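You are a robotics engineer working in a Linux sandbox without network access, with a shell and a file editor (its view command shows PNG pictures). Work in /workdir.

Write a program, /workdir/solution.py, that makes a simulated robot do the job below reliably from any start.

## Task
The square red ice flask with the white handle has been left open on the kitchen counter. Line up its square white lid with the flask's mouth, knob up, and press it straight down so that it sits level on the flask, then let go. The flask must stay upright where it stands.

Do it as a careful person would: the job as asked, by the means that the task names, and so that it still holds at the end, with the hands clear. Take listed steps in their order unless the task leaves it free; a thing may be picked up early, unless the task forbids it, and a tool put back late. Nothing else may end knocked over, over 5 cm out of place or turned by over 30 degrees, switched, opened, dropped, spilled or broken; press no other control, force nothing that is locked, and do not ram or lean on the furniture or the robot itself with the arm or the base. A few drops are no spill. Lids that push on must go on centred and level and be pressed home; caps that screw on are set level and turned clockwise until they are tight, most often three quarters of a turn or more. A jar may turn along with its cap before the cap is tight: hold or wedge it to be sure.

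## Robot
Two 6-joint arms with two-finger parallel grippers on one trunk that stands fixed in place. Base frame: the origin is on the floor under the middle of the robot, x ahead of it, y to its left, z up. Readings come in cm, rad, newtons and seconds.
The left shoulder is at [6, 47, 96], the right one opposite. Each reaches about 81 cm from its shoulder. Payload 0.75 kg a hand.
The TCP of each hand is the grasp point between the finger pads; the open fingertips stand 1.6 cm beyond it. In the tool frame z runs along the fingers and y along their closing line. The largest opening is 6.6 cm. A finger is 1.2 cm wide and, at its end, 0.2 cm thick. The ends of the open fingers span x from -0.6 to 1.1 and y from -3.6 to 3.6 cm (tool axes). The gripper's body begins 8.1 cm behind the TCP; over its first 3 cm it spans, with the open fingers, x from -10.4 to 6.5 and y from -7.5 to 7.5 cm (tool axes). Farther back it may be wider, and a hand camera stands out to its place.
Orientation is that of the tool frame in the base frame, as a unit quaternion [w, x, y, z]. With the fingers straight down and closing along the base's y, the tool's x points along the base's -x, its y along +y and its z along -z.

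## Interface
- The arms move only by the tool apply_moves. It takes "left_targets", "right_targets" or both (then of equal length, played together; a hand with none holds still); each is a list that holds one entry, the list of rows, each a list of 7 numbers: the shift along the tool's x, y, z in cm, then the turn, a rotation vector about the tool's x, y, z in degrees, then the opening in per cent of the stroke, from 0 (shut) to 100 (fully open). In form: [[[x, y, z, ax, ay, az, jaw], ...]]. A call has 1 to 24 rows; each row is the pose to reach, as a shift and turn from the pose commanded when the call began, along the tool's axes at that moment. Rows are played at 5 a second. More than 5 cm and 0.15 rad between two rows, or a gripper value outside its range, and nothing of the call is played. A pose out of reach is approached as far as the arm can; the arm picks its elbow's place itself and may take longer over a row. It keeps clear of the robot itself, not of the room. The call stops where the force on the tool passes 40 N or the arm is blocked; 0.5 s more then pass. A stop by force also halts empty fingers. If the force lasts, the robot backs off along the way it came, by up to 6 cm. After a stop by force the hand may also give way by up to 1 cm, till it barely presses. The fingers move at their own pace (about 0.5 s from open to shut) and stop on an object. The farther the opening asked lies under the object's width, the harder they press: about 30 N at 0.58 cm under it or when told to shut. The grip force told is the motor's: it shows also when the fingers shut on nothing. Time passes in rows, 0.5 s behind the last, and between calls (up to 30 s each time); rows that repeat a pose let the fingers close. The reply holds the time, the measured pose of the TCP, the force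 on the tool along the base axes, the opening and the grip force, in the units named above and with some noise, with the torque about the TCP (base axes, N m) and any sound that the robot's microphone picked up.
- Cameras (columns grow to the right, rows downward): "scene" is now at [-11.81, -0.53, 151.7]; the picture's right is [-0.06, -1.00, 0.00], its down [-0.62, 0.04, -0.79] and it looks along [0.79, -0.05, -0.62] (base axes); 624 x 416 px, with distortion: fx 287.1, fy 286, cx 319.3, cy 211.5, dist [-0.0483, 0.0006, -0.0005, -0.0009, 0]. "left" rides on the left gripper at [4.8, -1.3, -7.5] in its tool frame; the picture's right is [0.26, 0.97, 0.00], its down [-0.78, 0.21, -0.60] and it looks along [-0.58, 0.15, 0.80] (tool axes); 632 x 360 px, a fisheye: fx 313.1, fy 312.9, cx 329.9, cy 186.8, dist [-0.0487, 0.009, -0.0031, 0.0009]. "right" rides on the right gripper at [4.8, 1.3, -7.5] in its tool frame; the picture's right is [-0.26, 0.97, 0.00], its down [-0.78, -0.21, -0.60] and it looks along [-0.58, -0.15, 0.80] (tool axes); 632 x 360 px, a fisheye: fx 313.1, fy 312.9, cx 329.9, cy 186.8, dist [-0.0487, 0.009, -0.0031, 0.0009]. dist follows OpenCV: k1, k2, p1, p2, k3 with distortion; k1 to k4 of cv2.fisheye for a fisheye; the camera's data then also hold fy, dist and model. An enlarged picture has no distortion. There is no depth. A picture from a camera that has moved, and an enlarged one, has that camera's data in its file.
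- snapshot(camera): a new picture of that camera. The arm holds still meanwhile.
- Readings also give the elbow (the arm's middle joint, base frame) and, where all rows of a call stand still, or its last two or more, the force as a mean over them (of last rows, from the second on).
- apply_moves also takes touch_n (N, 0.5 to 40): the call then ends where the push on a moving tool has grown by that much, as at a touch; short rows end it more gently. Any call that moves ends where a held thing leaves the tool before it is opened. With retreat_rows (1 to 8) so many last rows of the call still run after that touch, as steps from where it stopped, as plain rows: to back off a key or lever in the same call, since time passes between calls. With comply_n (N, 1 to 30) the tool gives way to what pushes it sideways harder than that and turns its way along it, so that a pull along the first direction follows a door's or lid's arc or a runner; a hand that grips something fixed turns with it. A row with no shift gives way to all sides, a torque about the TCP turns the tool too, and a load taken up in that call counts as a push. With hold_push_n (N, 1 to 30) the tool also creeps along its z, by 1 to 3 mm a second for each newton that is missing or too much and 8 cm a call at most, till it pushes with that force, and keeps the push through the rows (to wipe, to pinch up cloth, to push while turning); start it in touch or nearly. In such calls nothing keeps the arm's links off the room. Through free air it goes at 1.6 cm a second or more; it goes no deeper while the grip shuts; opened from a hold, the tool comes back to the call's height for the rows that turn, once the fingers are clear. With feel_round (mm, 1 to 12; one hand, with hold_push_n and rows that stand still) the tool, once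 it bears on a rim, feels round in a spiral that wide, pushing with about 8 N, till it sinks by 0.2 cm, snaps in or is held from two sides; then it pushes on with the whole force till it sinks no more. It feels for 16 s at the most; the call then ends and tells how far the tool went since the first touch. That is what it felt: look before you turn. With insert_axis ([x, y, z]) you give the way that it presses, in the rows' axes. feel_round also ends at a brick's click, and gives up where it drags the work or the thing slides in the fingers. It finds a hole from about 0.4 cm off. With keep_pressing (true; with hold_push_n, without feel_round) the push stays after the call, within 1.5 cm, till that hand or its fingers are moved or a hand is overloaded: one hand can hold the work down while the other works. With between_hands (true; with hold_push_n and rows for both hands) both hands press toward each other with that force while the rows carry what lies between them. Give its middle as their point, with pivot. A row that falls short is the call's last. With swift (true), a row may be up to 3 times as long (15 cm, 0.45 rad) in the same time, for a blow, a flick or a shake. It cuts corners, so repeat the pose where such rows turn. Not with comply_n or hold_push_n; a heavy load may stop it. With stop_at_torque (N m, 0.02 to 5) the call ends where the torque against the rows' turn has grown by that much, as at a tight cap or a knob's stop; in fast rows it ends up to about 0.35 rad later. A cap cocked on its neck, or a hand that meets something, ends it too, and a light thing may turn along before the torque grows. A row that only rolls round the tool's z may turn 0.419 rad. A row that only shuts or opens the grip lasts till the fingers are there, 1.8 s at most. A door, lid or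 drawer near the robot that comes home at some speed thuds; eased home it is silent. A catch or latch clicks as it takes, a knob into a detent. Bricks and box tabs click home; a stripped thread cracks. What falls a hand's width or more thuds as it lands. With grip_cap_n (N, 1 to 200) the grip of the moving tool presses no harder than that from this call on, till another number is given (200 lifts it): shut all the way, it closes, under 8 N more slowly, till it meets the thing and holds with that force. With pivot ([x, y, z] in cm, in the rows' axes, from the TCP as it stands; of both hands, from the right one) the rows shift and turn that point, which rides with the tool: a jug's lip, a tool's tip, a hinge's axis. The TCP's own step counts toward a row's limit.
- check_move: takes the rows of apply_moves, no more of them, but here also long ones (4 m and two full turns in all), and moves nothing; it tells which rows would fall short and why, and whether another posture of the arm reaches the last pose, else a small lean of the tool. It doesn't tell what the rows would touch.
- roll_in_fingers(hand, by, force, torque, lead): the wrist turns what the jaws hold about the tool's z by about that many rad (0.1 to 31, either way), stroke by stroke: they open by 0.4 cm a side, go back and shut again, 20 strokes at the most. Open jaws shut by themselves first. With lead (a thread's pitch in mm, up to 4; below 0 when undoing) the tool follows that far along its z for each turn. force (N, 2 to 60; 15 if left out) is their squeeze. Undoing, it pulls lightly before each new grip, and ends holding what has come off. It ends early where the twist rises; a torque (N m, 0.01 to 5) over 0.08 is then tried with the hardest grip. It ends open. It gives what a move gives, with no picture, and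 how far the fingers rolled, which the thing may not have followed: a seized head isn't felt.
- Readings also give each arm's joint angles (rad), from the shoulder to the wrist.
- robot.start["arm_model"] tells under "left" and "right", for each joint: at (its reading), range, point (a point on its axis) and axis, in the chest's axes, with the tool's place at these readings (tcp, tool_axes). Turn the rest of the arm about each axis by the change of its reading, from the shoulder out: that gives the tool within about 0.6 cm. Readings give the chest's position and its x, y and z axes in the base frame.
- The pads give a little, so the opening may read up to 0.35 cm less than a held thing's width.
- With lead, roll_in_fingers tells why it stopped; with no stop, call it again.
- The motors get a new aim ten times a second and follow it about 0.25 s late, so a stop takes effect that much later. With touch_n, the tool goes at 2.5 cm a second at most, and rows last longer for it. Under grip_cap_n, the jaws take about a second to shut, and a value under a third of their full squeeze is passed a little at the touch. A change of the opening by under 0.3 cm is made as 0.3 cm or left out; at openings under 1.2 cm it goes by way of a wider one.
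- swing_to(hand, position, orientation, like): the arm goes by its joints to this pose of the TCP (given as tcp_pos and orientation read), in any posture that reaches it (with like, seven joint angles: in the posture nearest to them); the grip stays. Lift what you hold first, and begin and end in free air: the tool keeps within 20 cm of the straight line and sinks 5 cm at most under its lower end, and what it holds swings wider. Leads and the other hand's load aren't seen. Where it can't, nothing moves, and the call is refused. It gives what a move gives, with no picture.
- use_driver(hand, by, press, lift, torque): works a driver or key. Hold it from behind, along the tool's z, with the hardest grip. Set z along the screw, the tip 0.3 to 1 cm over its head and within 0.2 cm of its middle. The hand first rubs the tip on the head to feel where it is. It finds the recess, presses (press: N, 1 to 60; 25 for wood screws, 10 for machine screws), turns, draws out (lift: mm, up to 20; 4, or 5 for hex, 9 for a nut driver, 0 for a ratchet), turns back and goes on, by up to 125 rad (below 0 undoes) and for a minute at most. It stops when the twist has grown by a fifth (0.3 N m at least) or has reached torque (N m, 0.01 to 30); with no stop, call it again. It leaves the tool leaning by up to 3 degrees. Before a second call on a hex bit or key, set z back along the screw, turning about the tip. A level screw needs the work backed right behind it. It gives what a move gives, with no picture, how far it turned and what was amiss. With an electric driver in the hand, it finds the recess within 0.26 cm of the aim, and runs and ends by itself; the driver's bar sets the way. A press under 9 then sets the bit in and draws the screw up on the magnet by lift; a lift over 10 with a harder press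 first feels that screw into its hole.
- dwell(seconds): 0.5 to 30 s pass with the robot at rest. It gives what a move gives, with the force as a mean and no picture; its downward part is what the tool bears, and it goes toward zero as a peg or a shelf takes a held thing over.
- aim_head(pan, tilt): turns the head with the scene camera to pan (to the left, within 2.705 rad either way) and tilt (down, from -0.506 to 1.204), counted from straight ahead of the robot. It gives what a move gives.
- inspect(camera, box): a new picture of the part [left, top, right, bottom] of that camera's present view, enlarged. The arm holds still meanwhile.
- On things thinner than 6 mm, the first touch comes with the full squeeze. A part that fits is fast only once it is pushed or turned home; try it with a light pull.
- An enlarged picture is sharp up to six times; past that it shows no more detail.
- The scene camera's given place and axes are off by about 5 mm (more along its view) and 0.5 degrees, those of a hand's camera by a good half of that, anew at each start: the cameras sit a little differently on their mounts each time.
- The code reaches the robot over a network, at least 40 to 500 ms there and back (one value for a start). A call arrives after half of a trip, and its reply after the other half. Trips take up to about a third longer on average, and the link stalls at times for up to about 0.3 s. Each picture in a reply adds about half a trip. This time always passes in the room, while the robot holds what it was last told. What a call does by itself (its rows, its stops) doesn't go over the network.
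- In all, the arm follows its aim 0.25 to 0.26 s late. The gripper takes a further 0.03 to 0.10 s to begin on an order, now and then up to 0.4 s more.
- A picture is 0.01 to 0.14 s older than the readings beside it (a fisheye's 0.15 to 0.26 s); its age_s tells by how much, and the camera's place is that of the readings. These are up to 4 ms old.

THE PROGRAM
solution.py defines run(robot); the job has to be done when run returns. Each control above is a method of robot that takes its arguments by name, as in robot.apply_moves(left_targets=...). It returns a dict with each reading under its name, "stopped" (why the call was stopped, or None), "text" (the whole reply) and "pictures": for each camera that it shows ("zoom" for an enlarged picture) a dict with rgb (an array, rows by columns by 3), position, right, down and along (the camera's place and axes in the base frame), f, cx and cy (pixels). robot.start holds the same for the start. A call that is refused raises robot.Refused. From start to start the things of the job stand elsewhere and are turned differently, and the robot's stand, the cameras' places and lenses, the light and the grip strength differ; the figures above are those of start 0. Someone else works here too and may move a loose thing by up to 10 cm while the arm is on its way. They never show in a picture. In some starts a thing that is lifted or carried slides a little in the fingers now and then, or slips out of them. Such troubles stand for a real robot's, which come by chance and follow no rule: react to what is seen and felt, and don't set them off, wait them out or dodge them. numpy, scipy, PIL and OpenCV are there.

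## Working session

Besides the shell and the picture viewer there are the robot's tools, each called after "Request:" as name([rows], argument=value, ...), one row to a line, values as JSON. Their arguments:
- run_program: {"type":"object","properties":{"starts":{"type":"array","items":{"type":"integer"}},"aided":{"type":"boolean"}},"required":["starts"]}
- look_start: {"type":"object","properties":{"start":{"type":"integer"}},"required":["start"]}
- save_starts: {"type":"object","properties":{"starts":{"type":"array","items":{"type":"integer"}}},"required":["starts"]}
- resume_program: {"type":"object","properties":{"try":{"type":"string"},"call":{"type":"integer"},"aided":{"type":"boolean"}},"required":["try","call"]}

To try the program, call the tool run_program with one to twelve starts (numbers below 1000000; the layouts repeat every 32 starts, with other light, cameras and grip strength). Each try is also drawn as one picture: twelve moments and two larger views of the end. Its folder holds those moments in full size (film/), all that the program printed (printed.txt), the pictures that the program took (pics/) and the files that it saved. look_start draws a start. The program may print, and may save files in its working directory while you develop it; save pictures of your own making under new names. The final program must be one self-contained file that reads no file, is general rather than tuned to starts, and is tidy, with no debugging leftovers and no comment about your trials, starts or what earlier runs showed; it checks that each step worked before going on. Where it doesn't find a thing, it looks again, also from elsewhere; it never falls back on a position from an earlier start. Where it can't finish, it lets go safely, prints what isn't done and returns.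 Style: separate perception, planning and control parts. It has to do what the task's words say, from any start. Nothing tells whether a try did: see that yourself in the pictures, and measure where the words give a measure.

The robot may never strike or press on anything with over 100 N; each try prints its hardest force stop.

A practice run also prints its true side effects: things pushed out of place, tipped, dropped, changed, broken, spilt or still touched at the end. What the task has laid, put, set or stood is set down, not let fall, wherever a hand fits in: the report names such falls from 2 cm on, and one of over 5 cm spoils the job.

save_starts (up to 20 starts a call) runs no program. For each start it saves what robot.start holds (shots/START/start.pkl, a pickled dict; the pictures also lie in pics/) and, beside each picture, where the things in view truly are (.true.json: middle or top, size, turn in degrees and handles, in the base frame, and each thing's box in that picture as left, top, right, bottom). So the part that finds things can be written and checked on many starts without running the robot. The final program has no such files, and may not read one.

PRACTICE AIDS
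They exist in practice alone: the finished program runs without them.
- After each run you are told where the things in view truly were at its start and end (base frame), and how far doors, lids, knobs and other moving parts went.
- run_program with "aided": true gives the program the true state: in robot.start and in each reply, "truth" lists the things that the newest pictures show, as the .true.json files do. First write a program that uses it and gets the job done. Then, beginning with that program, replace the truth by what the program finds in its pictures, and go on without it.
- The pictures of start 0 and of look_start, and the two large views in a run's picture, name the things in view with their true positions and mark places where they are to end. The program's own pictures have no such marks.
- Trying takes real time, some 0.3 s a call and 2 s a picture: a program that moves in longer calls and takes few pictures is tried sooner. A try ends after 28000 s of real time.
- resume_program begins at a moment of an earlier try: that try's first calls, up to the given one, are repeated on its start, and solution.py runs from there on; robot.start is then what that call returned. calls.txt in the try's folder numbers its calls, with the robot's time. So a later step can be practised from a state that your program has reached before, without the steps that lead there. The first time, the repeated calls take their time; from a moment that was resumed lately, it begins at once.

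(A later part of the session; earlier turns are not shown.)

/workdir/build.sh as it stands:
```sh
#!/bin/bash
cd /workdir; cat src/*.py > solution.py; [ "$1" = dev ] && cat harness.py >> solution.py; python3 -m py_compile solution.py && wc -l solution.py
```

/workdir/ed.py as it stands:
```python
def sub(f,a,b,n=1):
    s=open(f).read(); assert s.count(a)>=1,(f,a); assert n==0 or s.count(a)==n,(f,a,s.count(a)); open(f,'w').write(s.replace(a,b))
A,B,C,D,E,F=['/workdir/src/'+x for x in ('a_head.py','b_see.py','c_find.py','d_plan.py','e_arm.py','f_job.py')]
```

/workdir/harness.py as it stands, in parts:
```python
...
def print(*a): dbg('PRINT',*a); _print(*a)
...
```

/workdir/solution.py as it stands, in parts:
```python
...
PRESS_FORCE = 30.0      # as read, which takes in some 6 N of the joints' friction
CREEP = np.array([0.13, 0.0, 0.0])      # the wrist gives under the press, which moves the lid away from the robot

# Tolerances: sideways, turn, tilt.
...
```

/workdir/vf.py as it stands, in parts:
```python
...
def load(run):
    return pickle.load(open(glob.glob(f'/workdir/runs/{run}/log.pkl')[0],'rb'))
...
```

```bash
cd /workdir && python3 - <<'EOF'
from ed import *
sub(F,'''CREEP = np.array([0.13, 0.0, 0.0])      # the wrist gives under the press, which moves the lid away from the robot
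''','''CREEP = np.array([0.08, 0.0, 0.0])      # how far the lid slides forward under the press
''')
EOF
./build.sh && md5sum solution.py
```

```text
1275 solution.py
35cf121fedff372d36ef4ea13b95d429  solution.py
```

Request:
run_program(starts=[6000,6001,6002,6003,6004,6005,6006,6007,6008,6009,6010])

```text
start 6000: the program ran to its end; ended at 139 s after 93 calls; force stops 0; side effects: none; picture: runs/025_start6000/film.png
truly, at the start (base frame, cm): ice flask lid middle [61.0, 9.3, 87.2], turned 83.0 degrees; ice flask middle [58.8, -17.3, 92.5], turned -114.0 degrees
truly, at the end (base frame, cm): ice flask lid middle [58.2, -17.1, 102.3], turned 66.0 degrees; ice flask middle [58.8, -17.3, 92.5], turned -114.0 degrees; peanut bowl middle [67.0, -67.0, 87.6], turned 0.0 degrees
truly, parts that move: rice dispenser lever slides from 0 (shut) to 30 (open) mm: -0 at the start, -0 to -0 on the way, -0 at the end; chopstick drawer slides from 0 (shut) to 360 (open) mm: 0 at the start, 0 to 0 on the way, 0 at the end; spoon drawer slides from 0 (shut) to 360 (open) mm: 0 at the start, 0 to 0 on the way, 0 at the end; unlock button slides from 0 (shut) to 3 (open) mm: -0 at the start, -0 to -0 on the way, -0 at the end; dispense button slides from 0 (shut) to 3 (open) mm: -0 at the start, -0 to -0 on the way, -0 at the end; reboil button slides from 0 (shut) to 3 (open) mm: -0 at the start, -0 to -0 on the way, -0 at the end; blender dial turns from 0 (shut) to 120 (open) degrees: 0 at the start, 0 to 0 on the way, 0 at the end
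Starting afresh: the lid isn't where it was.
The lid is pressed onto the flask.

start 6001: the program ran to its end; ended at 169 s after 105 calls; force stops 0; side effects: none; picture: runs/025_start6001/film.png
truly, at the start (base frame, cm): ice flask lid middle [64.2, 18.2, 87.2], turned 173.0 degrees; ice flask middle [62.4, -1.9, 92.5], turned -107.0 degrees
truly, at the end (base frame, cm): ice flask lid middle [61.9, -1.7, 102.3], turned 163.0 degrees; ice flask middle [62.4, -1.9, 92.5], turned -108.0 degrees; peanut bowl middle [67.0, -67.0, 87.6], turned 0.0 degrees
truly, parts that move: rice dispenser lever slides from 0 (shut) to 30 (open) mm: -0 at the start, -0 to -0 on the way, -0 at the end; chopstick drawer slides from 0 (shut) to 360 (open) mm: 0 at the start, 0 to 0 on the way, 0 at the end; cook button slides from 0 (shut) to 3 (open) mm: -0 at the start, -0 to -0 on the way, -0 at the end; spoon drawer slides from 0 (shut) to 360 (open) mm: 0 at the start, 0 to 0 on the way, 0 at the end; unlock button slides from 0 (shut) to 3 (open) mm: -0 at the start, -0 to -0 on the way, -0 at the end; dispense button slides from 0 (shut) to 3 (open) mm: -0 at the start, -0 to -0 on the way, -0 at the end; reboil button slides from 0 (shut) to 3 (open) mm: -0 at the start, -0 to -0 on the way, -0 at the end; blender dial turns from 0 (shut) to 120 (open) degrees: 0 at the start, 0 to 0 on the way, 0 at the end
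Starting afresh: the lid has slipped out of the fingers.
The lid is pressed onto the flask.

start 6002: the program ran to its end; ended at 164 s after 93 calls; force stops 0; side effects: none; picture: runs/025_start6002/film.png
truly, at the start (base frame, cm): ice flask lid middle [63.8, 20.3, 87.2], turned -87.0 degrees; ice flask middle [60.1, -4.9, 92.5], turned 147.0 degrees
truly, at the end (base frame, cm): ice flask lid middle [60.4, -4.4, 102.3], turned -124.0 degrees; ice flask middle [60.1, -4.9, 92.5], turned 147.0 degrees; peanut bowl middle [67.0, -62.0, 87.6], turned 0.0 degrees
truly, parts that move: rice dispenser lever slides from 0 (shut) to 30 (open) mm: -0 at the start, -0 to -0 on the way, -0 at the end; chopstick drawer slides from 0 (shut) to 360 (open) mm: 0 at the start, 0 to 0 on the way, 0 at the end; spoon drawer slides from 0 (shut) to 360 (open) mm: 0 at the start, 0 to 0 on the way, 0 at the end; unlock button slides from 0 (shut) to 3 (open) mm: -0 at the start, -0 to -0 on the way, -0 at the end; dispense button slides from 0 (shut) to 3 (open) mm: -0 at the start, -0 to -0 on the way, -0 at the end; reboil button slides from 0 (shut) to 3 (open) mm: -0 at the start, -0 to -0 on the way, -0 at the end; blender dial turns from 0 (shut) to 120 (open) degrees: 0 at the start, 0 to 0 on the way, 0 at the end
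Starting afresh: the lid isn't where it was.
The lid is pressed onto the flask.

start 6003: the program ran to its end; ended at 201 s after 109 calls; force stops 0; side effects: none; picture: runs/025_start6003/film.png
truly, at the start (base frame, cm): ice flask lid middle [62.0, 4.3, 87.2], turned -110.0 degrees; ice flask middle [56.7, -21.0, 92.5], turned 74.0 degrees
truly, at the end (base frame, cm): ice flask lid middle [57.1, -20.9, 102.3], turned -105.0 degrees; ice flask middle [56.7, -21.0, 92.5], turned 74.0 degrees; peanut bowl middle [67.0, -67.0, 87.6], turned 0.0 degrees
truly, parts that move: rice dispenser lever slides from 0 (shut) to 30 (open) mm: -0 at the start, -0 to -0 on the way, -0 at the end; unlock button slides from 0 (shut) to 3 (open) mm: -0 at the start, -0 to -0 on the way, -0 at the end; dispense button slides from 0 (shut) to 3 (open) mm: -0 at the start, -0 to -0 on the way, -0 at the end; spoon drawer slides from 0 (shut) to 360 (open) mm: 0 at the start, 0 to 0 on the way, 0 at the end; chopstick drawer slides from 0 (shut) to 360 (open) mm: 0 at the start, 0 to 0 on the way, 0 at the end; reboil button slides from 0 (shut) to 3 (open) mm: -0 at the start, -0 to -0 on the way, -0 at the end; blender dial turns from 0 (shut) to 120 (open) degrees: 0 at the start, 0 to 0 on the way, 0 at the end
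Starting afresh: the lid has slipped out of the fingers.
The lid is pressed onto the flask.

start 6004: the program ran to its end; ended at 64 s after 46 calls; force stops 0; side effects: none; picture: runs/025_start6004/film.png
truly, at the start (base frame, cm): ice flask lid middle [58.2, 2.7, 87.2], turned 25.0 degrees; ice flask middle [64.6, -20.8, 92.5], turned 96.0 degrees
truly, at the end (base frame, cm): ice flask lid middle [64.8, -20.7, 102.3], turned 6.0 degrees; ice flask middle [64.6, -20.8, 92.5], turned 96.0 degrees
truly, parts that move: rice dispenser lever slides from 0 (shut) to 30 (open) mm: -0 at the start, -0 to -0 on the way, -0 at the end; spoon drawer slides from 0 (shut) to 360 (open) mm: 0 at the start, 0 to 0 on the way, 0 at the end; chopstick drawer slides from 0 (shut) to 360 (open) mm: 0 at the start, 0 to 0 on the way, 0 at the end; unlock button slides from 0 (shut) to 3 (open) mm: -0 at the start, -0 to -0 on the way, -0 at the end; dispense button slides from 0 (shut) to 3 (open) mm: -0 at the start, -0 to -0 on the way, -0 at the end; reboil button slides from 0 (shut) to 3 (open) mm: -0 at the start, -0 to -0 on the way, -0 at the end; blender dial turns from 0 (shut) to 120 (open) degrees: 0 at the start, 0 to 0 on the way, 0 at the end
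The lid is pressed onto the flask.

start 6005: the program ran to its end; ended at 167 s after 108 calls; force stops 1, the hardest at 40 N; side effects: none; picture: runs/025_start6005/film.png
truly, at the start (base frame, cm): ice flask lid middle [62.0, 13.5, 87.2], turned -37.0 degrees; ice flask middle [62.4, -7.6, 92.5], turned 85.0 degrees
truly, at the end (base frame, cm): ice flask lid middle [62.7, -7.4, 102.3], turned -94.0 degrees; ice flask middle [62.4, -7.6, 92.5], turned 86.0 degrees; peanut bowl middle [67.0, -62.0, 87.6], turned 0.0 degrees
truly, parts that move: rice dispenser lever slides from 0 (shut) to 30 (open) mm: -0 at the start, -0 to -0 on the way, -0 at the end; spoon drawer slides from 0 (shut) to 360 (open) mm: 0 at the start, 0 to 0 on the way, 0 at the end; chopstick drawer slides from 0 (shut) to 360 (open) mm: 0 at the start, 0 to 0 on the way, 0 at the end; blender dial turns from 0 (shut) to 120 (open) degrees: 0 at the start, 0 to 0 on the way, 0 at the end
Starting afresh: the lid has slipped out of the fingers.
The lid is pressed onto the flask.

start 6006: the program ran to its end; ended at 161 s after 105 calls; force stops 0; side effects: none; picture: runs/025_start6006/film.png
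truly, at the start (base frame, cm): ice flask lid middle [62.8, 16.9, 87.2], turned 91.0 degrees; ice flask middle [70.3, -14.3, 92.5], turned -105.0 degrees
truly, at the end (base frame, cm): ice flask lid middle [69.7, -14.1, 102.3], turned 75.0 degrees; ice flask middle [70.3, -14.3, 92.5], turned -105.0 degrees
truly, parts that move: rice dispenser lever slides from 0 (shut) to 30 (open) mm: -0 at the start, -0 to -0 on the way, -0 at the end; chopstick drawer slides from 0 (shut) to 360 (open) mm: 0 at the start, 0 to 0 on the way, 0 at the end; spoon drawer slides from 0 (shut) to 360 (open) mm: 0 at the start, 0 to 0 on the way, 0 at the end; blender dial turns from 0 (shut) to 120 (open) degrees: 0 at the start, 0 to 0 on the way, 0 at the end
Starting afresh: the lid isn't where it was.
The lid is pressed onto the flask.

start 6007: the program ran to its end; ended at 205 s after 115 calls; force stops 0; side effects: none; picture: runs/025_start6007/film.png
truly, at the start (base frame, cm): ice flask lid middle [57.3, 23.3, 87.2], turned -95.0 degrees; ice flask middle [64.2, -15.0, 92.5], turned 52.0 degrees
truly, at the end (base frame, cm): ice flask lid middle [64.5, -15.2, 102.3], turned -128.0 degrees; ice flask middle [64.2, -15.0, 92.5], turned 52.0 degrees; peanut bowl middle [67.0, -67.0, 87.6], turned 0.0 degrees
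truly, parts that move: chopstick drawer slides from 0 (shut) to 360 (open) mm: 0 at the start, 0 to 0 on the way, 0 at the end; rice dispenser lever slides from 0 (shut) to 30 (open) mm: -0 at the start, -0 to -0 on the way, -0 at the end; spoon drawer slides from 0 (shut) to 360 (open) mm: 0 at the start, 0 to 0 on the way, 0 at the end; unlock button slides from 0 (shut) to 3 (open) mm: -0 at the start, -0 to -0 on the way, -0 at the end; dispense button slides from 0 (shut) to 3 (open) mm: -0 at the start, -0 to -0 on the way, -0 at the end; reboil button slides from 0 (shut) to 3 (open) mm: -0 at the start, -0 to -0 on the way, -0 at the end; blender dial turns from 0 (shut) to 120 (open) degrees: 0 at the start, 0 to 0 on the way, 0 at the end; blender paddle turns from 0 (shut) to 360 (open) degrees: 0 at the start, 0 to 0 on the way, 0 at the end
Starting afresh: the lid isn't where it was.
Starting afresh: the lid has slipped out of the fingers.
Starting afresh: the lid has slipped out of the fingers.
The lid is pressed onto the flask.

start 6008: the program ran to its end; ended at 157 s after 93 calls; force stops 0; side effects: none; picture: runs/025_start6008/film.png
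truly, at the start (base frame, cm): ice flask lid middle [57.5, 22.6, 87.2], turned -153.0 degrees; ice flask middle [62.0, -8.7, 92.5], turned -173.0 degrees
truly, at the end (base frame, cm): ice flask lid middle [61.9, -8.2, 102.3], turned -173.0 degrees; ice flask middle [62.0, -8.7, 92.5], turned -173.0 degrees; peanut bowl middle [67.0, -62.0, 87.6], turned 0.0 degrees
truly, parts that move: rice dispenser lever slides from 0 (shut) to 30 (open) mm: -0 at the start, -0 to -0 on the way, -0 at the end; chopstick drawer slides from 0 (shut) to 360 (open) mm: 0 at the start, 0 to 0 on the way, 0 at the end; spoon drawer slides from 0 (shut) to 360 (open) mm: 0 at the start, 0 to 0 on the way, 0 at the end; unlock button slides from 0 (shut) to 3 (open) mm: -0 at the start, -0 to -0 on the way, -0 at the end; dispense button slides from 0 (shut) to 3 (open) mm: -0 at the start, -0 to -0 on the way, -0 at the end; reboil button slides from 0 (shut) to 3 (open) mm: -0 at the start, -0 to -0 on the way, -0 at the end; blender dial turns from 0 (shut) to 120 (open) degrees: 0 at the start, 0 to 0 on the way, 0 at the end
Starting afresh: the lid isn't where it was.
The lid is pressed onto the flask.

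start 6009: the program ran to its end; ended at 135 s after 87 calls; force stops 0; side effects: none; picture: runs/025_start6009/film.png
truly, at the start (base frame, cm): ice flask lid middle [61.6, 20.0, 87.2], turned -107.0 degrees; ice flask middle [63.0, -7.6, 92.5], turned -162.0 degrees
truly, at the end (base frame, cm): ice flask lid middle [62.6, -6.9, 102.3], turned -162.0 degrees; ice flask middle [63.0, -7.6, 92.5], turned -162.0 degrees; peanut bowl middle [67.0, -62.0, 87.6], turned 0.0 degrees
truly, parts that move: rice dispenser lever slides from 0 (shut) to 30 (open) mm: -0 at the start, -0 to -0 on the way, -0 at the end; spoon drawer slides from 0 (shut) to 360 (open) mm: 0 at the start, 0 to 0 on the way, 0 at the end; chopstick drawer slides from 0 (shut) to 360 (open) mm: 0 at the start, 0 to 0 on the way, 0 at the end; unlock button slides from 0 (shut) to 3 (open) mm: -0 at the start, -0 to -0 on the way, -0 at the end; dispense button slides from 0 (shut) to 3 (open) mm: -0 at the start, -0 to -0 on the way, -0 at the end; reboil button slides from 0 (shut) to 3 (open) mm: -0 at the start, -0 to -0 on the way, -0 at the end; blender dial turns from 0 (shut) to 120 (open) degrees: 0 at the start, 0 to 0 on the way, 0 at the end
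The lid is pressed onto the flask.

start 6010: the program ran to its end; ended at 150 s after 110 calls; force stops 0; side effects: none; picture: runs/025_start6010/film.png
truly, at the start (base frame, cm): ice flask lid middle [58.6, 31.4, 87.2], turned -168.0 degrees; ice flask middle [59.0, -12.8, 92.5], turned -38.0 degrees
truly, at the end (base frame, cm): ice flask lid middle [59.0, -13.1, 102.3], turned 142.0 degrees; ice flask middle [59.1, -12.7, 92.5], turned -38.0 degrees; peanut bowl middle [67.0, -62.0, 87.6], turned 0.0 degrees
truly, parts that move: rice dispenser lever slides from 0 (shut) to 30 (open) mm: -0 at the start, -0 to -0 on the way, -0 at the end; chopstick drawer slides from 0 (shut) to 360 (open) mm: 0 at the start, 0 to 0 on the way, 0 at the end; cook button slides from 0 (shut) to 3 (open) mm: -0 at the start, -0 to -0 on the way, -0 at the end; spoon drawer slides from 0 (shut) to 360 (open) mm: 0 at the start, 0 to 0 on the way, 0 at the end; unlock button slides from 0 (shut) to 3 (open) mm: -0 at the start, -0 to -0 on the way, -0 at the end; blender dial turns from 0 (shut) to 120 (open) degrees: 0 at the start, 0 to 0 on the way, 0 at the end
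The lid is pressed onto the flask.
```

```bash
cd /workdir && md5sum solution.py && wc -l solution.py && ls runs | tail -15
```

```text
35cf121fedff372d36ef4ea13b95d429  solution.py
1275 solution.py
024_start5008
024_start5009
024_start5010
024_start5011
025_start6000
025_start6001
025_start6002
025_start6003
025_start6004
025_start6005
025_start6006
025_start6007
025_start6008
025_start6009
025_start6010
```

Request:
run_program(starts=[6011,6012,6013,6014,6015,6016,6017,6018,6019,6020,6021], aided=false)

```text
start 6011: the program ran to its end; ended at 314 s after 157 calls; force stops 0; side effects: none; picture: runs/026_start6011/film.png
truly, at the start (base frame, cm): ice flask lid middle [56.0, 12.9, 87.2], turned 109.0 degrees; ice flask middle [62.1, -8.2, 92.5], turned 82.0 degrees
truly, at the end (base frame, cm): ice flask lid middle [62.3, -8.3, 102.3], turned 82.0 degrees; ice flask middle [62.1, -8.2, 92.5], turned 82.0 degrees; peanut bowl middle [67.0, -67.0, 87.6], turned 0.0 degrees
truly, parts that move: chopstick drawer slides from 0 (shut) to 360 (open) mm: 0 at the start, 0 to 0 on the way, 0 at the end; spoon drawer slides from 0 (shut) to 360 (open) mm: 0 at the start, 0 to 0 on the way, 0 at the end; rice dispenser lever slides from 0 (shut) to 30 (open) mm: -0 at the start, -0 to -0 on the way, -0 at the end; cook button slides from 0 (shut) to 3 (open) mm: -0 at the start, -0 to -0 on the way, -0 at the end; unlock button slides from 0 (shut) to 3 (open) mm: -0 at the start, -0 to -0 on the way, -0 at the end; dispense button slides from 0 (shut) to 3 (open) mm: -0 at the start, -0 to -0 on the way, -0 at the end; reboil button slides from 0 (shut) to 3 (open) mm: -0 at the start, -0 to -0 on the way, -0 at the end; blender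 dial turns from 0 (shut) to 120 (open) degrees: 0 at the start, 0 to 0 on the way, 0 at the end
Starting afresh: the lid isn't where it was.
Starting afresh: the lid isn't where it was.
Starting afresh: the lid has slipped out of the fingers.
Starting afresh: the lid has slipped out of the fingers.
The lid is pressed onto the flask.

start 6012: the program ran to its end; ended at 172 s after 120 calls; force stops 0; side effects: none; picture: runs/026_start6012/film.png
truly, at the start (base frame, cm): ice flask lid middle [64.3, 11.3, 87.2], turned 88.0 degrees; ice flask middle [63.8, -15.5, 92.5], turned 123.0 degrees
truly, at the end (base frame, cm): ice flask lid middle [64.2, -15.7, 102.3], turned 33.0 degrees; ice flask middle [63.8, -15.5, 92.5], turned 123.0 degrees; peanut bowl middle [67.0, -67.0, 87.6], turned 0.0 degrees
truly, parts that move: rice dispenser lever slides from 0 (shut) to 30 (open) mm: -0 at the start, -0 to -0 on the way, -0 at the end; chopstick drawer slides from 0 (shut) to 360 (open) mm: 0 at the start, 0 to 0 on the way, 0 at the end; spoon drawer slides from 0 (shut) to 360 (open) mm: 0 at the start, 0 to 0 on the way, 0 at the end; unlock button slides from 0 (shut) to 3 (open) mm: -0 at the start, -0 to -0 on the way, -0 at the end; dispense button slides from 0 (shut) to 3 (open) mm: -0 at the start, -0 to -0 on the way, -0 at the end; reboil button slides from 0 (shut) to 3 (open) mm: -0 at the start, -0 to -0 on the way, -0 at the end; blender dial turns from 0 (shut) to 120 (open) degrees: 0 at the start, 0 to 0 on the way, 0 at the end; blender paddle turns from 0 (shut) to 360 (open) degrees: 0 at the start, 0 to 0 on the way, 0 at the end
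The lid is pressed onto the flask.

start 6013: the program ran to its end; ended at 162 s after 108 calls; force stops 0; side effects: none; picture: runs/026_start6013/film.png
truly, at the start (base frame, cm): ice flask lid middle [59.3, 27.0, 87.2], turned -160.0 degrees; ice flask middle [65.9, -15.6, 92.5], turned 11.0 degrees
truly, at the end (base frame, cm): ice flask lid middle [66.0, -16.0, 102.3], turned -170.0 degrees; ice flask middle [65.9, -15.6, 92.5], turned 11.0 degrees; peanut bowl middle [67.0, -67.0, 87.6], turned 0.0 degrees
truly, parts that move: rice dispenser lever slides from 0 (shut) to 30 (open) mm: -0 at the start, -0 to -0 on the way, -0 at the end; chopstick drawer slides from 0 (shut) to 360 (open) mm: 0 at the start, 0 to 0 on the way, 0 at the end; cook button slides from 0 (shut) to 3 (open) mm: -0 at the start, -0 to -0 on the way, -0 at the end; spoon drawer slides from 0 (shut) to 360 (open) mm: 0 at the start, 0 to 0 on the way, 0 at the end; unlock button slides from 0 (shut) to 3 (open) mm: -0 at the start, -0 to -0 on the way, -0 at the end; dispense button slides from 0 (shut) to 3 (open) mm: -0 at the start, -0 to -0 on the way, -0 at the end; reboil button slides from 0 (shut) to 3 (open) mm: -0 at the start, -0 to -0 on the way, -0 at the end; blender dial turns from 0 (shut) to 120 (open) degrees: 0 at the start, 0 to 0 on the way, 0 at the end
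Starting afresh: the lid has slipped out of the fingers.
The lid is pressed onto the flask.

start 6014: the program ran to its end; ended at 245 s after 162 calls; force stops 0; side effects: none; picture: runs/026_start6014/film.png
truly, at the start (base frame, cm): ice flask lid middle [59.4, 17.0, 87.2], turned 111.0 degrees; ice flask middle [57.4, -11.4, 92.5], turned 101.0 degrees
truly, at the end (base frame, cm): ice flask lid middle [57.8, -11.2, 102.3], turned 102.0 degrees; ice flask middle [57.4, -11.4, 92.5], turned 101.0 degrees; peanut bowl middle [67.0, -62.0, 87.6], turned 0.0 degrees
truly, parts that move: rice dispenser lever slides from 0 (shut) to 30 (open) mm: -0 at the start, -0 to -0 on the way, -0 at the end; chopstick drawer slides from 0 (shut) to 360 (open) mm: 0 at the start, 0 to 0 on the way, 0 at the end; spoon drawer slides from 0 (shut) to 360 (open) mm: 0 at the start, 0 to 0 on the way, 0 at the end; unlock button slides from 0 (shut) to 3 (open) mm: -0 at the start, -0 to -0 on the way, -0 at the end; dispense button slides from 0 (shut) to 3 (open) mm: -0 at the start, -0 to -0 on the way, -0 at the end; reboil button slides from 0 (shut) to 3 (open) mm: -0 at the start, -0 to -0 on the way, -0 at the end; cook button slides from 0 (shut) to 3 (open) mm: -0 at the start, -0 to -0 on the way, -0 at the end; blender dial turns from 0 (shut) to 120 (open) degrees: 0 at the start, 0 to 0 on the way, 0 at the end
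Starting afresh: the lid isn't where it was.
Starting afresh: the lid has slipped out of the fingers.
Starting afresh: the lid isn't where it was.
Starting afresh: the lid isn't where it was.
The lid is pressed onto the flask.

start 6015: the program ran to its end; ended at 258 s after 155 calls; force stops 0; side effects: none; picture: runs/026_start6015/film.png
truly, at the start (base frame, cm): ice flask lid middle [60.8, 19.9, 87.2], turned 173.0 degrees; ice flask middle [63.5, -6.0, 92.5], turned -110.0 degrees
truly, at the end (base frame, cm): ice flask lid middle [62.8, -5.9, 102.3], turned 160.0 degrees; ice flask middle [63.5, -6.0, 92.5], turned -110.0 degrees; peanut bowl middle [67.0, -57.0, 87.6], turned 0.0 degrees
truly, parts that move: rice dispenser lever slides from 0 (shut) to 30 (open) mm: -0 at the start, -0 to -0 on the way, -0 at the end; spoon drawer slides from 0 (shut) to 360 (open) mm: 0 at the start, 0 to 0 on the way, 0 at the end; chopstick drawer slides from 0 (shut) to 360 (open) mm: 0 at the start, 0 to 0 on the way, 0 at the end; blender dial turns from 0 (shut) to 120 (open) degrees: 0 at the start, 0 to 0 on the way, 0 at the end; blender paddle turns from 0 (shut) to 360 (open) degrees: 0 at the start, 0 to 0 on the way, 0 at the end
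Starting afresh: the lid isn't where it was.
Starting afresh: the lid has slipped out of the fingers.
Starting afresh: the lid has slipped out of the fingers.
The lid is pressed onto the flask.

start 6016: the program ran to its end; ended at 230 s after 153 calls; force stops 0; side effects: none; picture: runs/026_start6016/film.png
truly, at the start (base frame, cm): ice flask lid middle [62.1, 13.5, 87.2], turned 151.0 degrees; ice flask middle [66.3, -14.8, 92.5], turned -13.0 degrees
truly, at the end (base frame, cm): ice flask lid middle [65.9, -15.1, 102.3], turned 167.0 degrees; ice flask middle [66.3, -14.8, 92.5], turned -13.0 degrees
truly, parts that move: rice dispenser lever slides from 0 (shut) to 30 (open) mm: -0 at the start, -0 to -0 on the way, -0 at the end; chopstick drawer slides from 0 (shut) to 360 (open) mm: 0 at the start, 0 to 0 on the way, 0 at the end; spoon drawer slides from 0 (shut) to 360 (open) mm: 0 at the start, 0 to 0 on the way, 0 at the end; unlock button slides from 0 (shut) to 3 (open) mm: -0 at the start, -0 to -0 on the way, -0 at the end; dispense button slides from 0 (shut) to 3 (open) mm: -0 at the start, -0 to -0 on the way, -0 at the end; reboil button slides from 0 (shut) to 3 (open) mm: -0 at the start, -0 to -0 on the way, -0 at the end; blender dial turns from 0 (shut) to 120 (open) degrees: 0 at the start, 0 to 0 on the way, 0 at the end
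Starting afresh: the lid isn't where it was.
The lid is pressed onto the flask.

start 6017: the program ran to its end; ended at 206 s after 118 calls; force stops 0; side effects: none; picture: runs/026_start6017/film.png
truly, at the start (base frame, cm): ice flask lid middle [59.3, 10.0, 87.2], turned 82.0 degrees; ice flask middle [60.7, -13.6, 92.5], turned 16.0 degrees
truly, at the end (base frame, cm): ice flask lid middle [60.7, -13.8, 102.3], turned 106.0 degrees; ice flask middle [60.7, -13.6, 92.5], turned 16.0 degrees; peanut bowl middle [67.0, -67.0, 87.6], turned 0.0 degrees
truly, parts that move: rice dispenser lever slides from 0 (shut) to 30 (open) mm: -0 at the start, -0 to -0 on the way, -0 at the end; chopstick drawer slides from 0 (shut) to 360 (open) mm: 0 at the start, 0 to 0 on the way, 0 at the end; spoon drawer slides from 0 (shut) to 360 (open) mm: 0 at the start, 0 to 0 on the way, 0 at the end; unlock button slides from 0 (shut) to 3 (open) mm: -0 at the start, -0 to -0 on the way, -0 at the end; dispense button slides from 0 (shut) to 3 (open) mm: -0 at the start, -0 to -0 on the way, -0 at the end; reboil button slides from 0 (shut) to 3 (open) mm: -0 at the start, -0 to -0 on the way, -0 at the end; blender dial turns from 0 (shut) to 120 (open) degrees: 0 at the start, 0 to 0 on the way, 0 at the end
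Starting afresh: the lid isn't where it was.
Starting afresh: the lid has slipped out of the fingers.
The lid is pressed onto the flask.

start 6018: the program ran to its end; ended at 145 s after 86 calls; force stops 0; side effects: none; picture: runs/026_start6018/film.png
truly, at the start (base frame, cm): ice flask lid middle [57.3, 16.2, 87.2], turned -10.0 degrees; ice flask middle [58.2, -11.8, 92.5], turned 13.0 degrees
truly, at the end (base frame, cm): ice flask lid middle [58.3, -12.3, 102.3], turned 13.0 degrees; ice flask middle [58.2, -11.8, 92.5], turned 13.0 degrees; peanut bowl middle [67.0, -62.0, 87.6], turned 0.0 degrees
truly, parts that move: rice dispenser lever slides from 0 (shut) to 30 (open) mm: -0 at the start, -0 to -0 on the way, -0 at the end; chopstick drawer slides from 0 (shut) to 360 (open) mm: 0 at the start, 0 to 0 on the way, 0 at the end; spoon drawer slides from 0 (shut) to 360 (open) mm: 0 at the start, 0 to 0 on the way, 0 at the end; unlock button slides from 0 (shut) to 3 (open) mm: -0 at the start, -0 to -0 on the way, -0 at the end; dispense button slides from 0 (shut) to 3 (open) mm: -0 at the start, -0 to -0 on the way, -0 at the end; reboil button slides from 0 (shut) to 3 (open) mm: -0 at the start, -0 to -0 on the way, -0 at the end; blender dial turns from 0 (shut) to 120 (open) degrees: 0 at the start, 0 to 0 on the way, 0 at the end
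The lid is pressed onto the flask.

start 6019: the program ran to its end; ended at 144 s after 93 calls; force stops 1, the hardest at 40 N; side effects: none; picture: runs/026_start6019/film.png
truly, at the start (base frame, cm): ice flask lid middle [64.1, 17.4, 87.2], turned 99.0 degrees; ice flask middle [61.2, -2.5, 92.5], turned 61.0 degrees
truly, at the end (base frame, cm): ice flask lid middle [61.7, -2.6, 102.3], turned 61.0 degrees; ice flask middle [61.2, -2.5, 92.5], turned 61.0 degrees; peanut bowl middle [67.0, -57.0, 87.6], turned 0.0 degrees
truly, parts that move: rice dispenser lever slides from 0 (shut) to 30 (open) mm: -0 at the start, -0 to -0 on the way, -0 at the end; unlock button slides from 0 (shut) to 3 (open) mm: -0 at the start, -0 to -0 on the way, -0 at the end; dispense button slides from 0 (shut) to 3 (open) mm: -0 at the start, -0 to -0 on the way, -0 at the end; spoon drawer slides from 0 (shut) to 360 (open) mm: 0 at the start, 0 to 0 on the way, 0 at the end; chopstick drawer slides from 0 (shut) to 360 (open) mm: 0 at the start, 0 to 0 on the way, 0 at the end; reboil button slides from 0 (shut) to 3 (open) mm: -0 at the start, -0 to -0 on the way, -0 at the end; blender dial turns from 0 (shut) to 120 (open) degrees: 0 at the start, 0 to 0 on the way, 0 at the end
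Starting afresh: the lid isn't where it was.
The lid is pressed onto the flask.

start 6020: the program ran to its end; ended at 161 s after 93 calls; force stops 0; side effects: none; picture: runs/026_start6020/film.png
truly, at the start (base frame, cm): ice flask lid middle [60.1, 15.0, 87.2], turned 172.0 degrees; ice flask middle [64.3, -6.9, 92.5], turned 59.0 degrees
truly, at the end (base frame, cm): ice flask lid middle [64.8, -7.1, 102.3], turned 149.0 degrees; ice flask middle [64.3, -6.9, 92.5], turned 59.0 degrees; peanut bowl middle [67.0, -62.0, 87.6], turned 0.0 degrees
truly, parts that move: rice dispenser lever slides from 0 (shut) to 30 (open) mm: -0 at the start, -0 to -0 on the way, -0 at the end; spoon drawer slides from 0 (shut) to 360 (open) mm: 0 at the start, 0 to 0 on the way, 0 at the end; chopstick drawer slides from 0 (shut) to 360 (open) mm: 0 at the start, 0 to 0 on the way, 0 at the end; unlock button slides from 0 (shut) to 3 (open) mm: -0 at the start, -0 to -0 on the way, -0 at the end; dispense button slides from 0 (shut) to 3 (open) mm: -0 at the start, -0 to -0 on the way, -0 at the end; reboil button slides from 0 (shut) to 3 (open) mm: -0 at the start, -0 to -0 on the way, -0 at the end; blender dial turns from 0 (shut) to 120 (open) degrees: 0 at the start, 0 to 0 on the way, 0 at the end; blender paddle turns from 0 (shut) to 360 (open) degrees: 0 at the start, 0 to 0 on the way, 0 at the end
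Starting afresh: the lid isn't where it was.
The lid is pressed onto the flask.

start 6021: the program ran to its end; ended at 213 s after 160 calls; force stops 1, the hardest at 40 N; side effects: none; picture: runs/026_start6021/film.png
truly, at the start (base frame, cm): ice flask lid middle [58.8, 28.8, 87.2], turned 155.0 degrees; ice flask middle [64.1, -15.0, 92.5], turned -72.0 degrees
truly, at the end (base frame, cm): ice flask lid middle [63.6, -15.0, 102.3], turned 108.0 degrees; ice flask middle [64.1, -15.0, 92.5], turned -72.0 degrees; peanut bowl middle [67.0, -67.0, 87.6], turned 0.0 degrees
truly, parts that move: rice dispenser lever slides from 0 (shut) to 30 (open) mm: -0 at the start, -0 to -0 on the way, -0 at the end; chopstick drawer slides from 0 (shut) to 360 (open) mm: 0 at the start, 0 to 0 on the way, 0 at the end; cook button slides from 0 (shut) to 3 (open) mm: -0 at the start, -0 to -0 on the way, -0 at the end; spoon drawer slides from 0 (shut) to 360 (open) mm: 0 at the start, 0 to 0 on the way, 0 at the end; unlock button slides from 0 (shut) to 3 (open) mm: -0 at the start, -0 to -0 on the way, -0 at the end; dispense button slides from 0 (shut) to 3 (open) mm: -0 at the start, -0 to -0 on the way, -0 at the end; reboil button slides from 0 (shut) to 3 (open) mm: -0 at the start, -0 to -0 on the way, -0 at the end; blender dial turns from 0 (shut) to 120 (open) degrees: 0 at the start, 0 to 0 on the way, 0 at the end
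The lid is pressed onto the flask.
```

```bash
cd /workdir && md5sum solution.py && ls && python3 - <<'E'
import numpy as np
R={6011:((62.3,-8.3),82,(62.1,-8.2),82),6012:((64.2,-15.7),33,(63.8,-15.5),123),6013:((66.0,-16.0),-170,(65.9,-15.6),11),
6014:((57.8,-11.2),102,(57.4,-11.4),101),6015:((62.8,-5.9),160,(63.5,-6.0),-110),6016:((65.9,-15.1),167,(66.3,-14.8),-13),
6017:((60.7,-13.8),106,(60.7,-13.6),16),6018:((58.3,-12.3),13,(58.2,-11.8),13),6019:((61.7,-2.6),61,(61.2,-2.5),61),
6020:((64.8,-7.1),149,(64.3,-6.9),59),6021:((63.6,-15.0),108,(64.1,-15.0),-72)}
for k,(l,a,f,b) in R.items():
    d=np.subtract(l,f);t=np.radians(b)
    print(k,round(d[0]*np.cos(t)+d[1]*np.sin(t),2),round(-d[0]*np.sin(t)+d[1]*np.cos(t),2),(a-b+45)%90-45)
E
python3 - <<'E'
import json,glob
f=sorted(glob.glob('/workdir/shots/*/pics/*scene*.true.json')+glob.glob('/workdir/shots/*/*scene*.true.json'))[0]
d=json.load(open(f))
items=d if isinstance(d,list) else d.get('things',d)
for t in (items if isinstance(items,list) else items.items()):
    if 'flask' in str(t): print(t)
E
grep -n "^[A-Z_]* = " solution.py | head -60
```

```text
35cf121fedff372d36ef4ea13b95d429  solution.py
__pycache__
base.py
build.sh
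cal.py
cal2.py
dev.py
e1.py
e2.py
e3.py
e4.py
e5.py
e6.py
ed.py
force1.py
harness.py
mont.py
pics
rep.py
replay.py
runs
sh.py
shots
solution.py
src
src_bak1
src_bak2
start0
t1.py
t2.py
t3.py
t4.py
t5.py
t6.py
tb.py
tclut.py
tcreep.py
tfeas.py
tg.py
tg2.py
tgrip.py
theld.py
tl.sh
tlev.py
tm.py
tplan.py
tslip.py
tv.py
vf.py
view
6011 -0.07 -0.21 0
6012 -0.39 -0.23 0
6013 0.02 -0.41 -1
6014 0.12 -0.43 1
6015 0.15 -0.69 0
6016 -0.32 -0.38 0
6017 -0.06 -0.19 0
6018 -0.02 -0.51 0
6019 0.15 -0.49 0
6020 0.09 -0.53 0
6021 -0.15 -0.48 0
{'name': 'ice flask lid', 'centre': [62.1, 13.5, 87.2], 'size': [14.2, 14.2, 4.5], 'yaw': 151.0, 'tilt': 0, 'foot_top_z': [85.0, 89.5], 'box': [241, 214, 289, 248]}
{'name': 'ice flask', 'centre': [66.3, -14.8, 92.5], 'size': [16.0, 14.4, 15.0], 'yaw': -13.0, 'tilt': 0, 'foot_top_z': [85.0, 100.0], 'box': [325, 175, 362, 233]}
29:UP = np.array([0.0, 0.0, 1.0])
30:QUARTER = np.pi / 2
32:COUNTER_TOP = 85.0
33:COUNTER_SLAB = 3.9
34:FLASK_HEIGHT = 15.0
35:FLASK_HALF = 6.8
36:LID_HALF = 7.115
37:KNOB_WIDTH = 2.65
120:ORIGIN = Pose(np.zeros(3), np.eye(3))
137:LID_PLATE = np.vstack([ring(LID_HALF, 0.0, 24), ring(LID_HALF, 1.6, 24), ring(5.0, 2.42, 24), ring(1.42, 2.8, 24, 2)])
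138:LID_KNOB = np.vstack([ring(1.42, 2.8, 24, 2), ring(1.42, 4.35, 24, 2), ring(1.27, 4.5, 24, 2)])
139:LID_SHAPE = [LID_PLATE, LID_KNOB]
140:FLASK_SHAPE = [np.vstack([ring(6.2, 0.0, 28), ring(FLASK_HALF, FLASK_HEIGHT, 28)])]
143:HAND_FINGERS = np.vstack([block((-0.5, 0.5), (-3.6, 3.6), (1.6,)), block((-2.8, 3.0), (-6.0, 6.0), (-5.2, -8.1))])
144:HAND_RAIL = block((-2.8, 2.8), (-7.5, -4.0, 4.0, 7.5), (-8.1, -11.1))
145:HAND_CAMERA = np.vstack([block((6.6,), (-2.3, 2.3), (-8.3,)), block((2.8, 5.7), (-2.3, 2.3), (-7.1, -9.6))])
146:HAND_BRACKET = block((-10.4, -2.8), (-2.6, 2.6), (-9.0, -14.5))
147:HAND_WRIST = block((-3.3, 3.3), (-4.2, 4.2), (-11.1, -16.0, -22.0))
148:HAND_SHAPE = [HAND_FINGERS, HAND_RAIL, HAND_CAMERA, HAND_BRACKET, HAND_WRIST]
149:FOREARM_SHAPE = block((-4.0, 4.0), (-4.5, 4.5), (0.0, -34.0))
235:OUTLINE_STEP = 0.25
471:STANDING = (2.0, 2.0, 1.0, 0.01, 0.01, 0.3)
472:SLIDING = (2.0, 2.0, 0.03, 0.002, 0.002, 0.3)
473:LEVEL = (2.0, 2.0, 0.03, 0.01, 0.01, 0.3)
474:LYING = (2.0, 2.0, 1.0, 0.03, 0.03, 0.3)
475:HELD = (1.0, 1.0, 0.6, 0.06, 0.06, 0.12)
476:FROM_THE_HAND = (1.0, 1.0, 1.0, 0.07, 0.07, 0.07)
478:SEARCHES = ((40, 30, 20, 10, 5, 3, 3), (10, 5, 3, 3))
534:HEAD_AIMS = [(0.0, 0.7), (0.4, 0.8), (-0.4, 0.8)]       # pan and tilt
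535:SAME_HEIGHT = 0.6                                       # how well a lid's size in a picture tells its height
621:GRIP_HEIGHT = 3.9       # where the fingers' middle line crosses the knob, above the lid's underside
622:GRIP_LEAD = 0.3         # how far beyond the TCP it does so
623:LIFT = 3.0              # the gap under a carried lid
624:PASSING = 19.0          # how far from the flask's middle the lid rises
625:HIGH_ROAD = COUNTER_TOP + FLASK_HEIGHT + 3.0
626:PITCHES = np.radians([19, 22, 25, 28, 31, 35, 40, 45, 50])
627:LOOKING_PITCH = np.radians(45)
628:MOST_TIP = np.radians(20)
629:RELAY_COST = 4.0
630:HOPELESS = 1e3
632:HAND_POINTS = np.vstack(HAND_SHAPE)
633:LID_POINTS = ring(LID_HALF, 0.0, 16)
869:LAG_RISING = np.array([-0.002, 0.006, 0.0])
870:LAG_FALLING = np.array([0.002, 0.043, 0.014])
871:STANDSTILL = np.array([0.0008, 0.0015, 0.004])      # a smaller step doesn't count as a turn
872:JOINT_STIFFNESS = np.array([21500.0, 21500.0, 30000.0])     # N cm / rad
873:WRIST_STIFFNESS = 30000.0
875:REST_POSTURE = [-0.1, -0.45, 0.0, 1.9, 0.05, 1.15, -0.1]
1047:ROUNDS = 24
1048:PRESS_FORCE = 30.0      # as read, which takes in some 6 N of the joints' friction
1049:CREEP = np.array([0.08, 0.0, 0.0])      # how far the lid slides forward under the press
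1052:ROUGHLY = np.array([0.8, np.radians(6), np.radians(4)])
1053:LINED_UP = np.array([0.18, np.radians(1.5), np.radians(2.5)])
1054:SEATED = np.array([0.35, np.radians(3), np.radians(2.5)])
```

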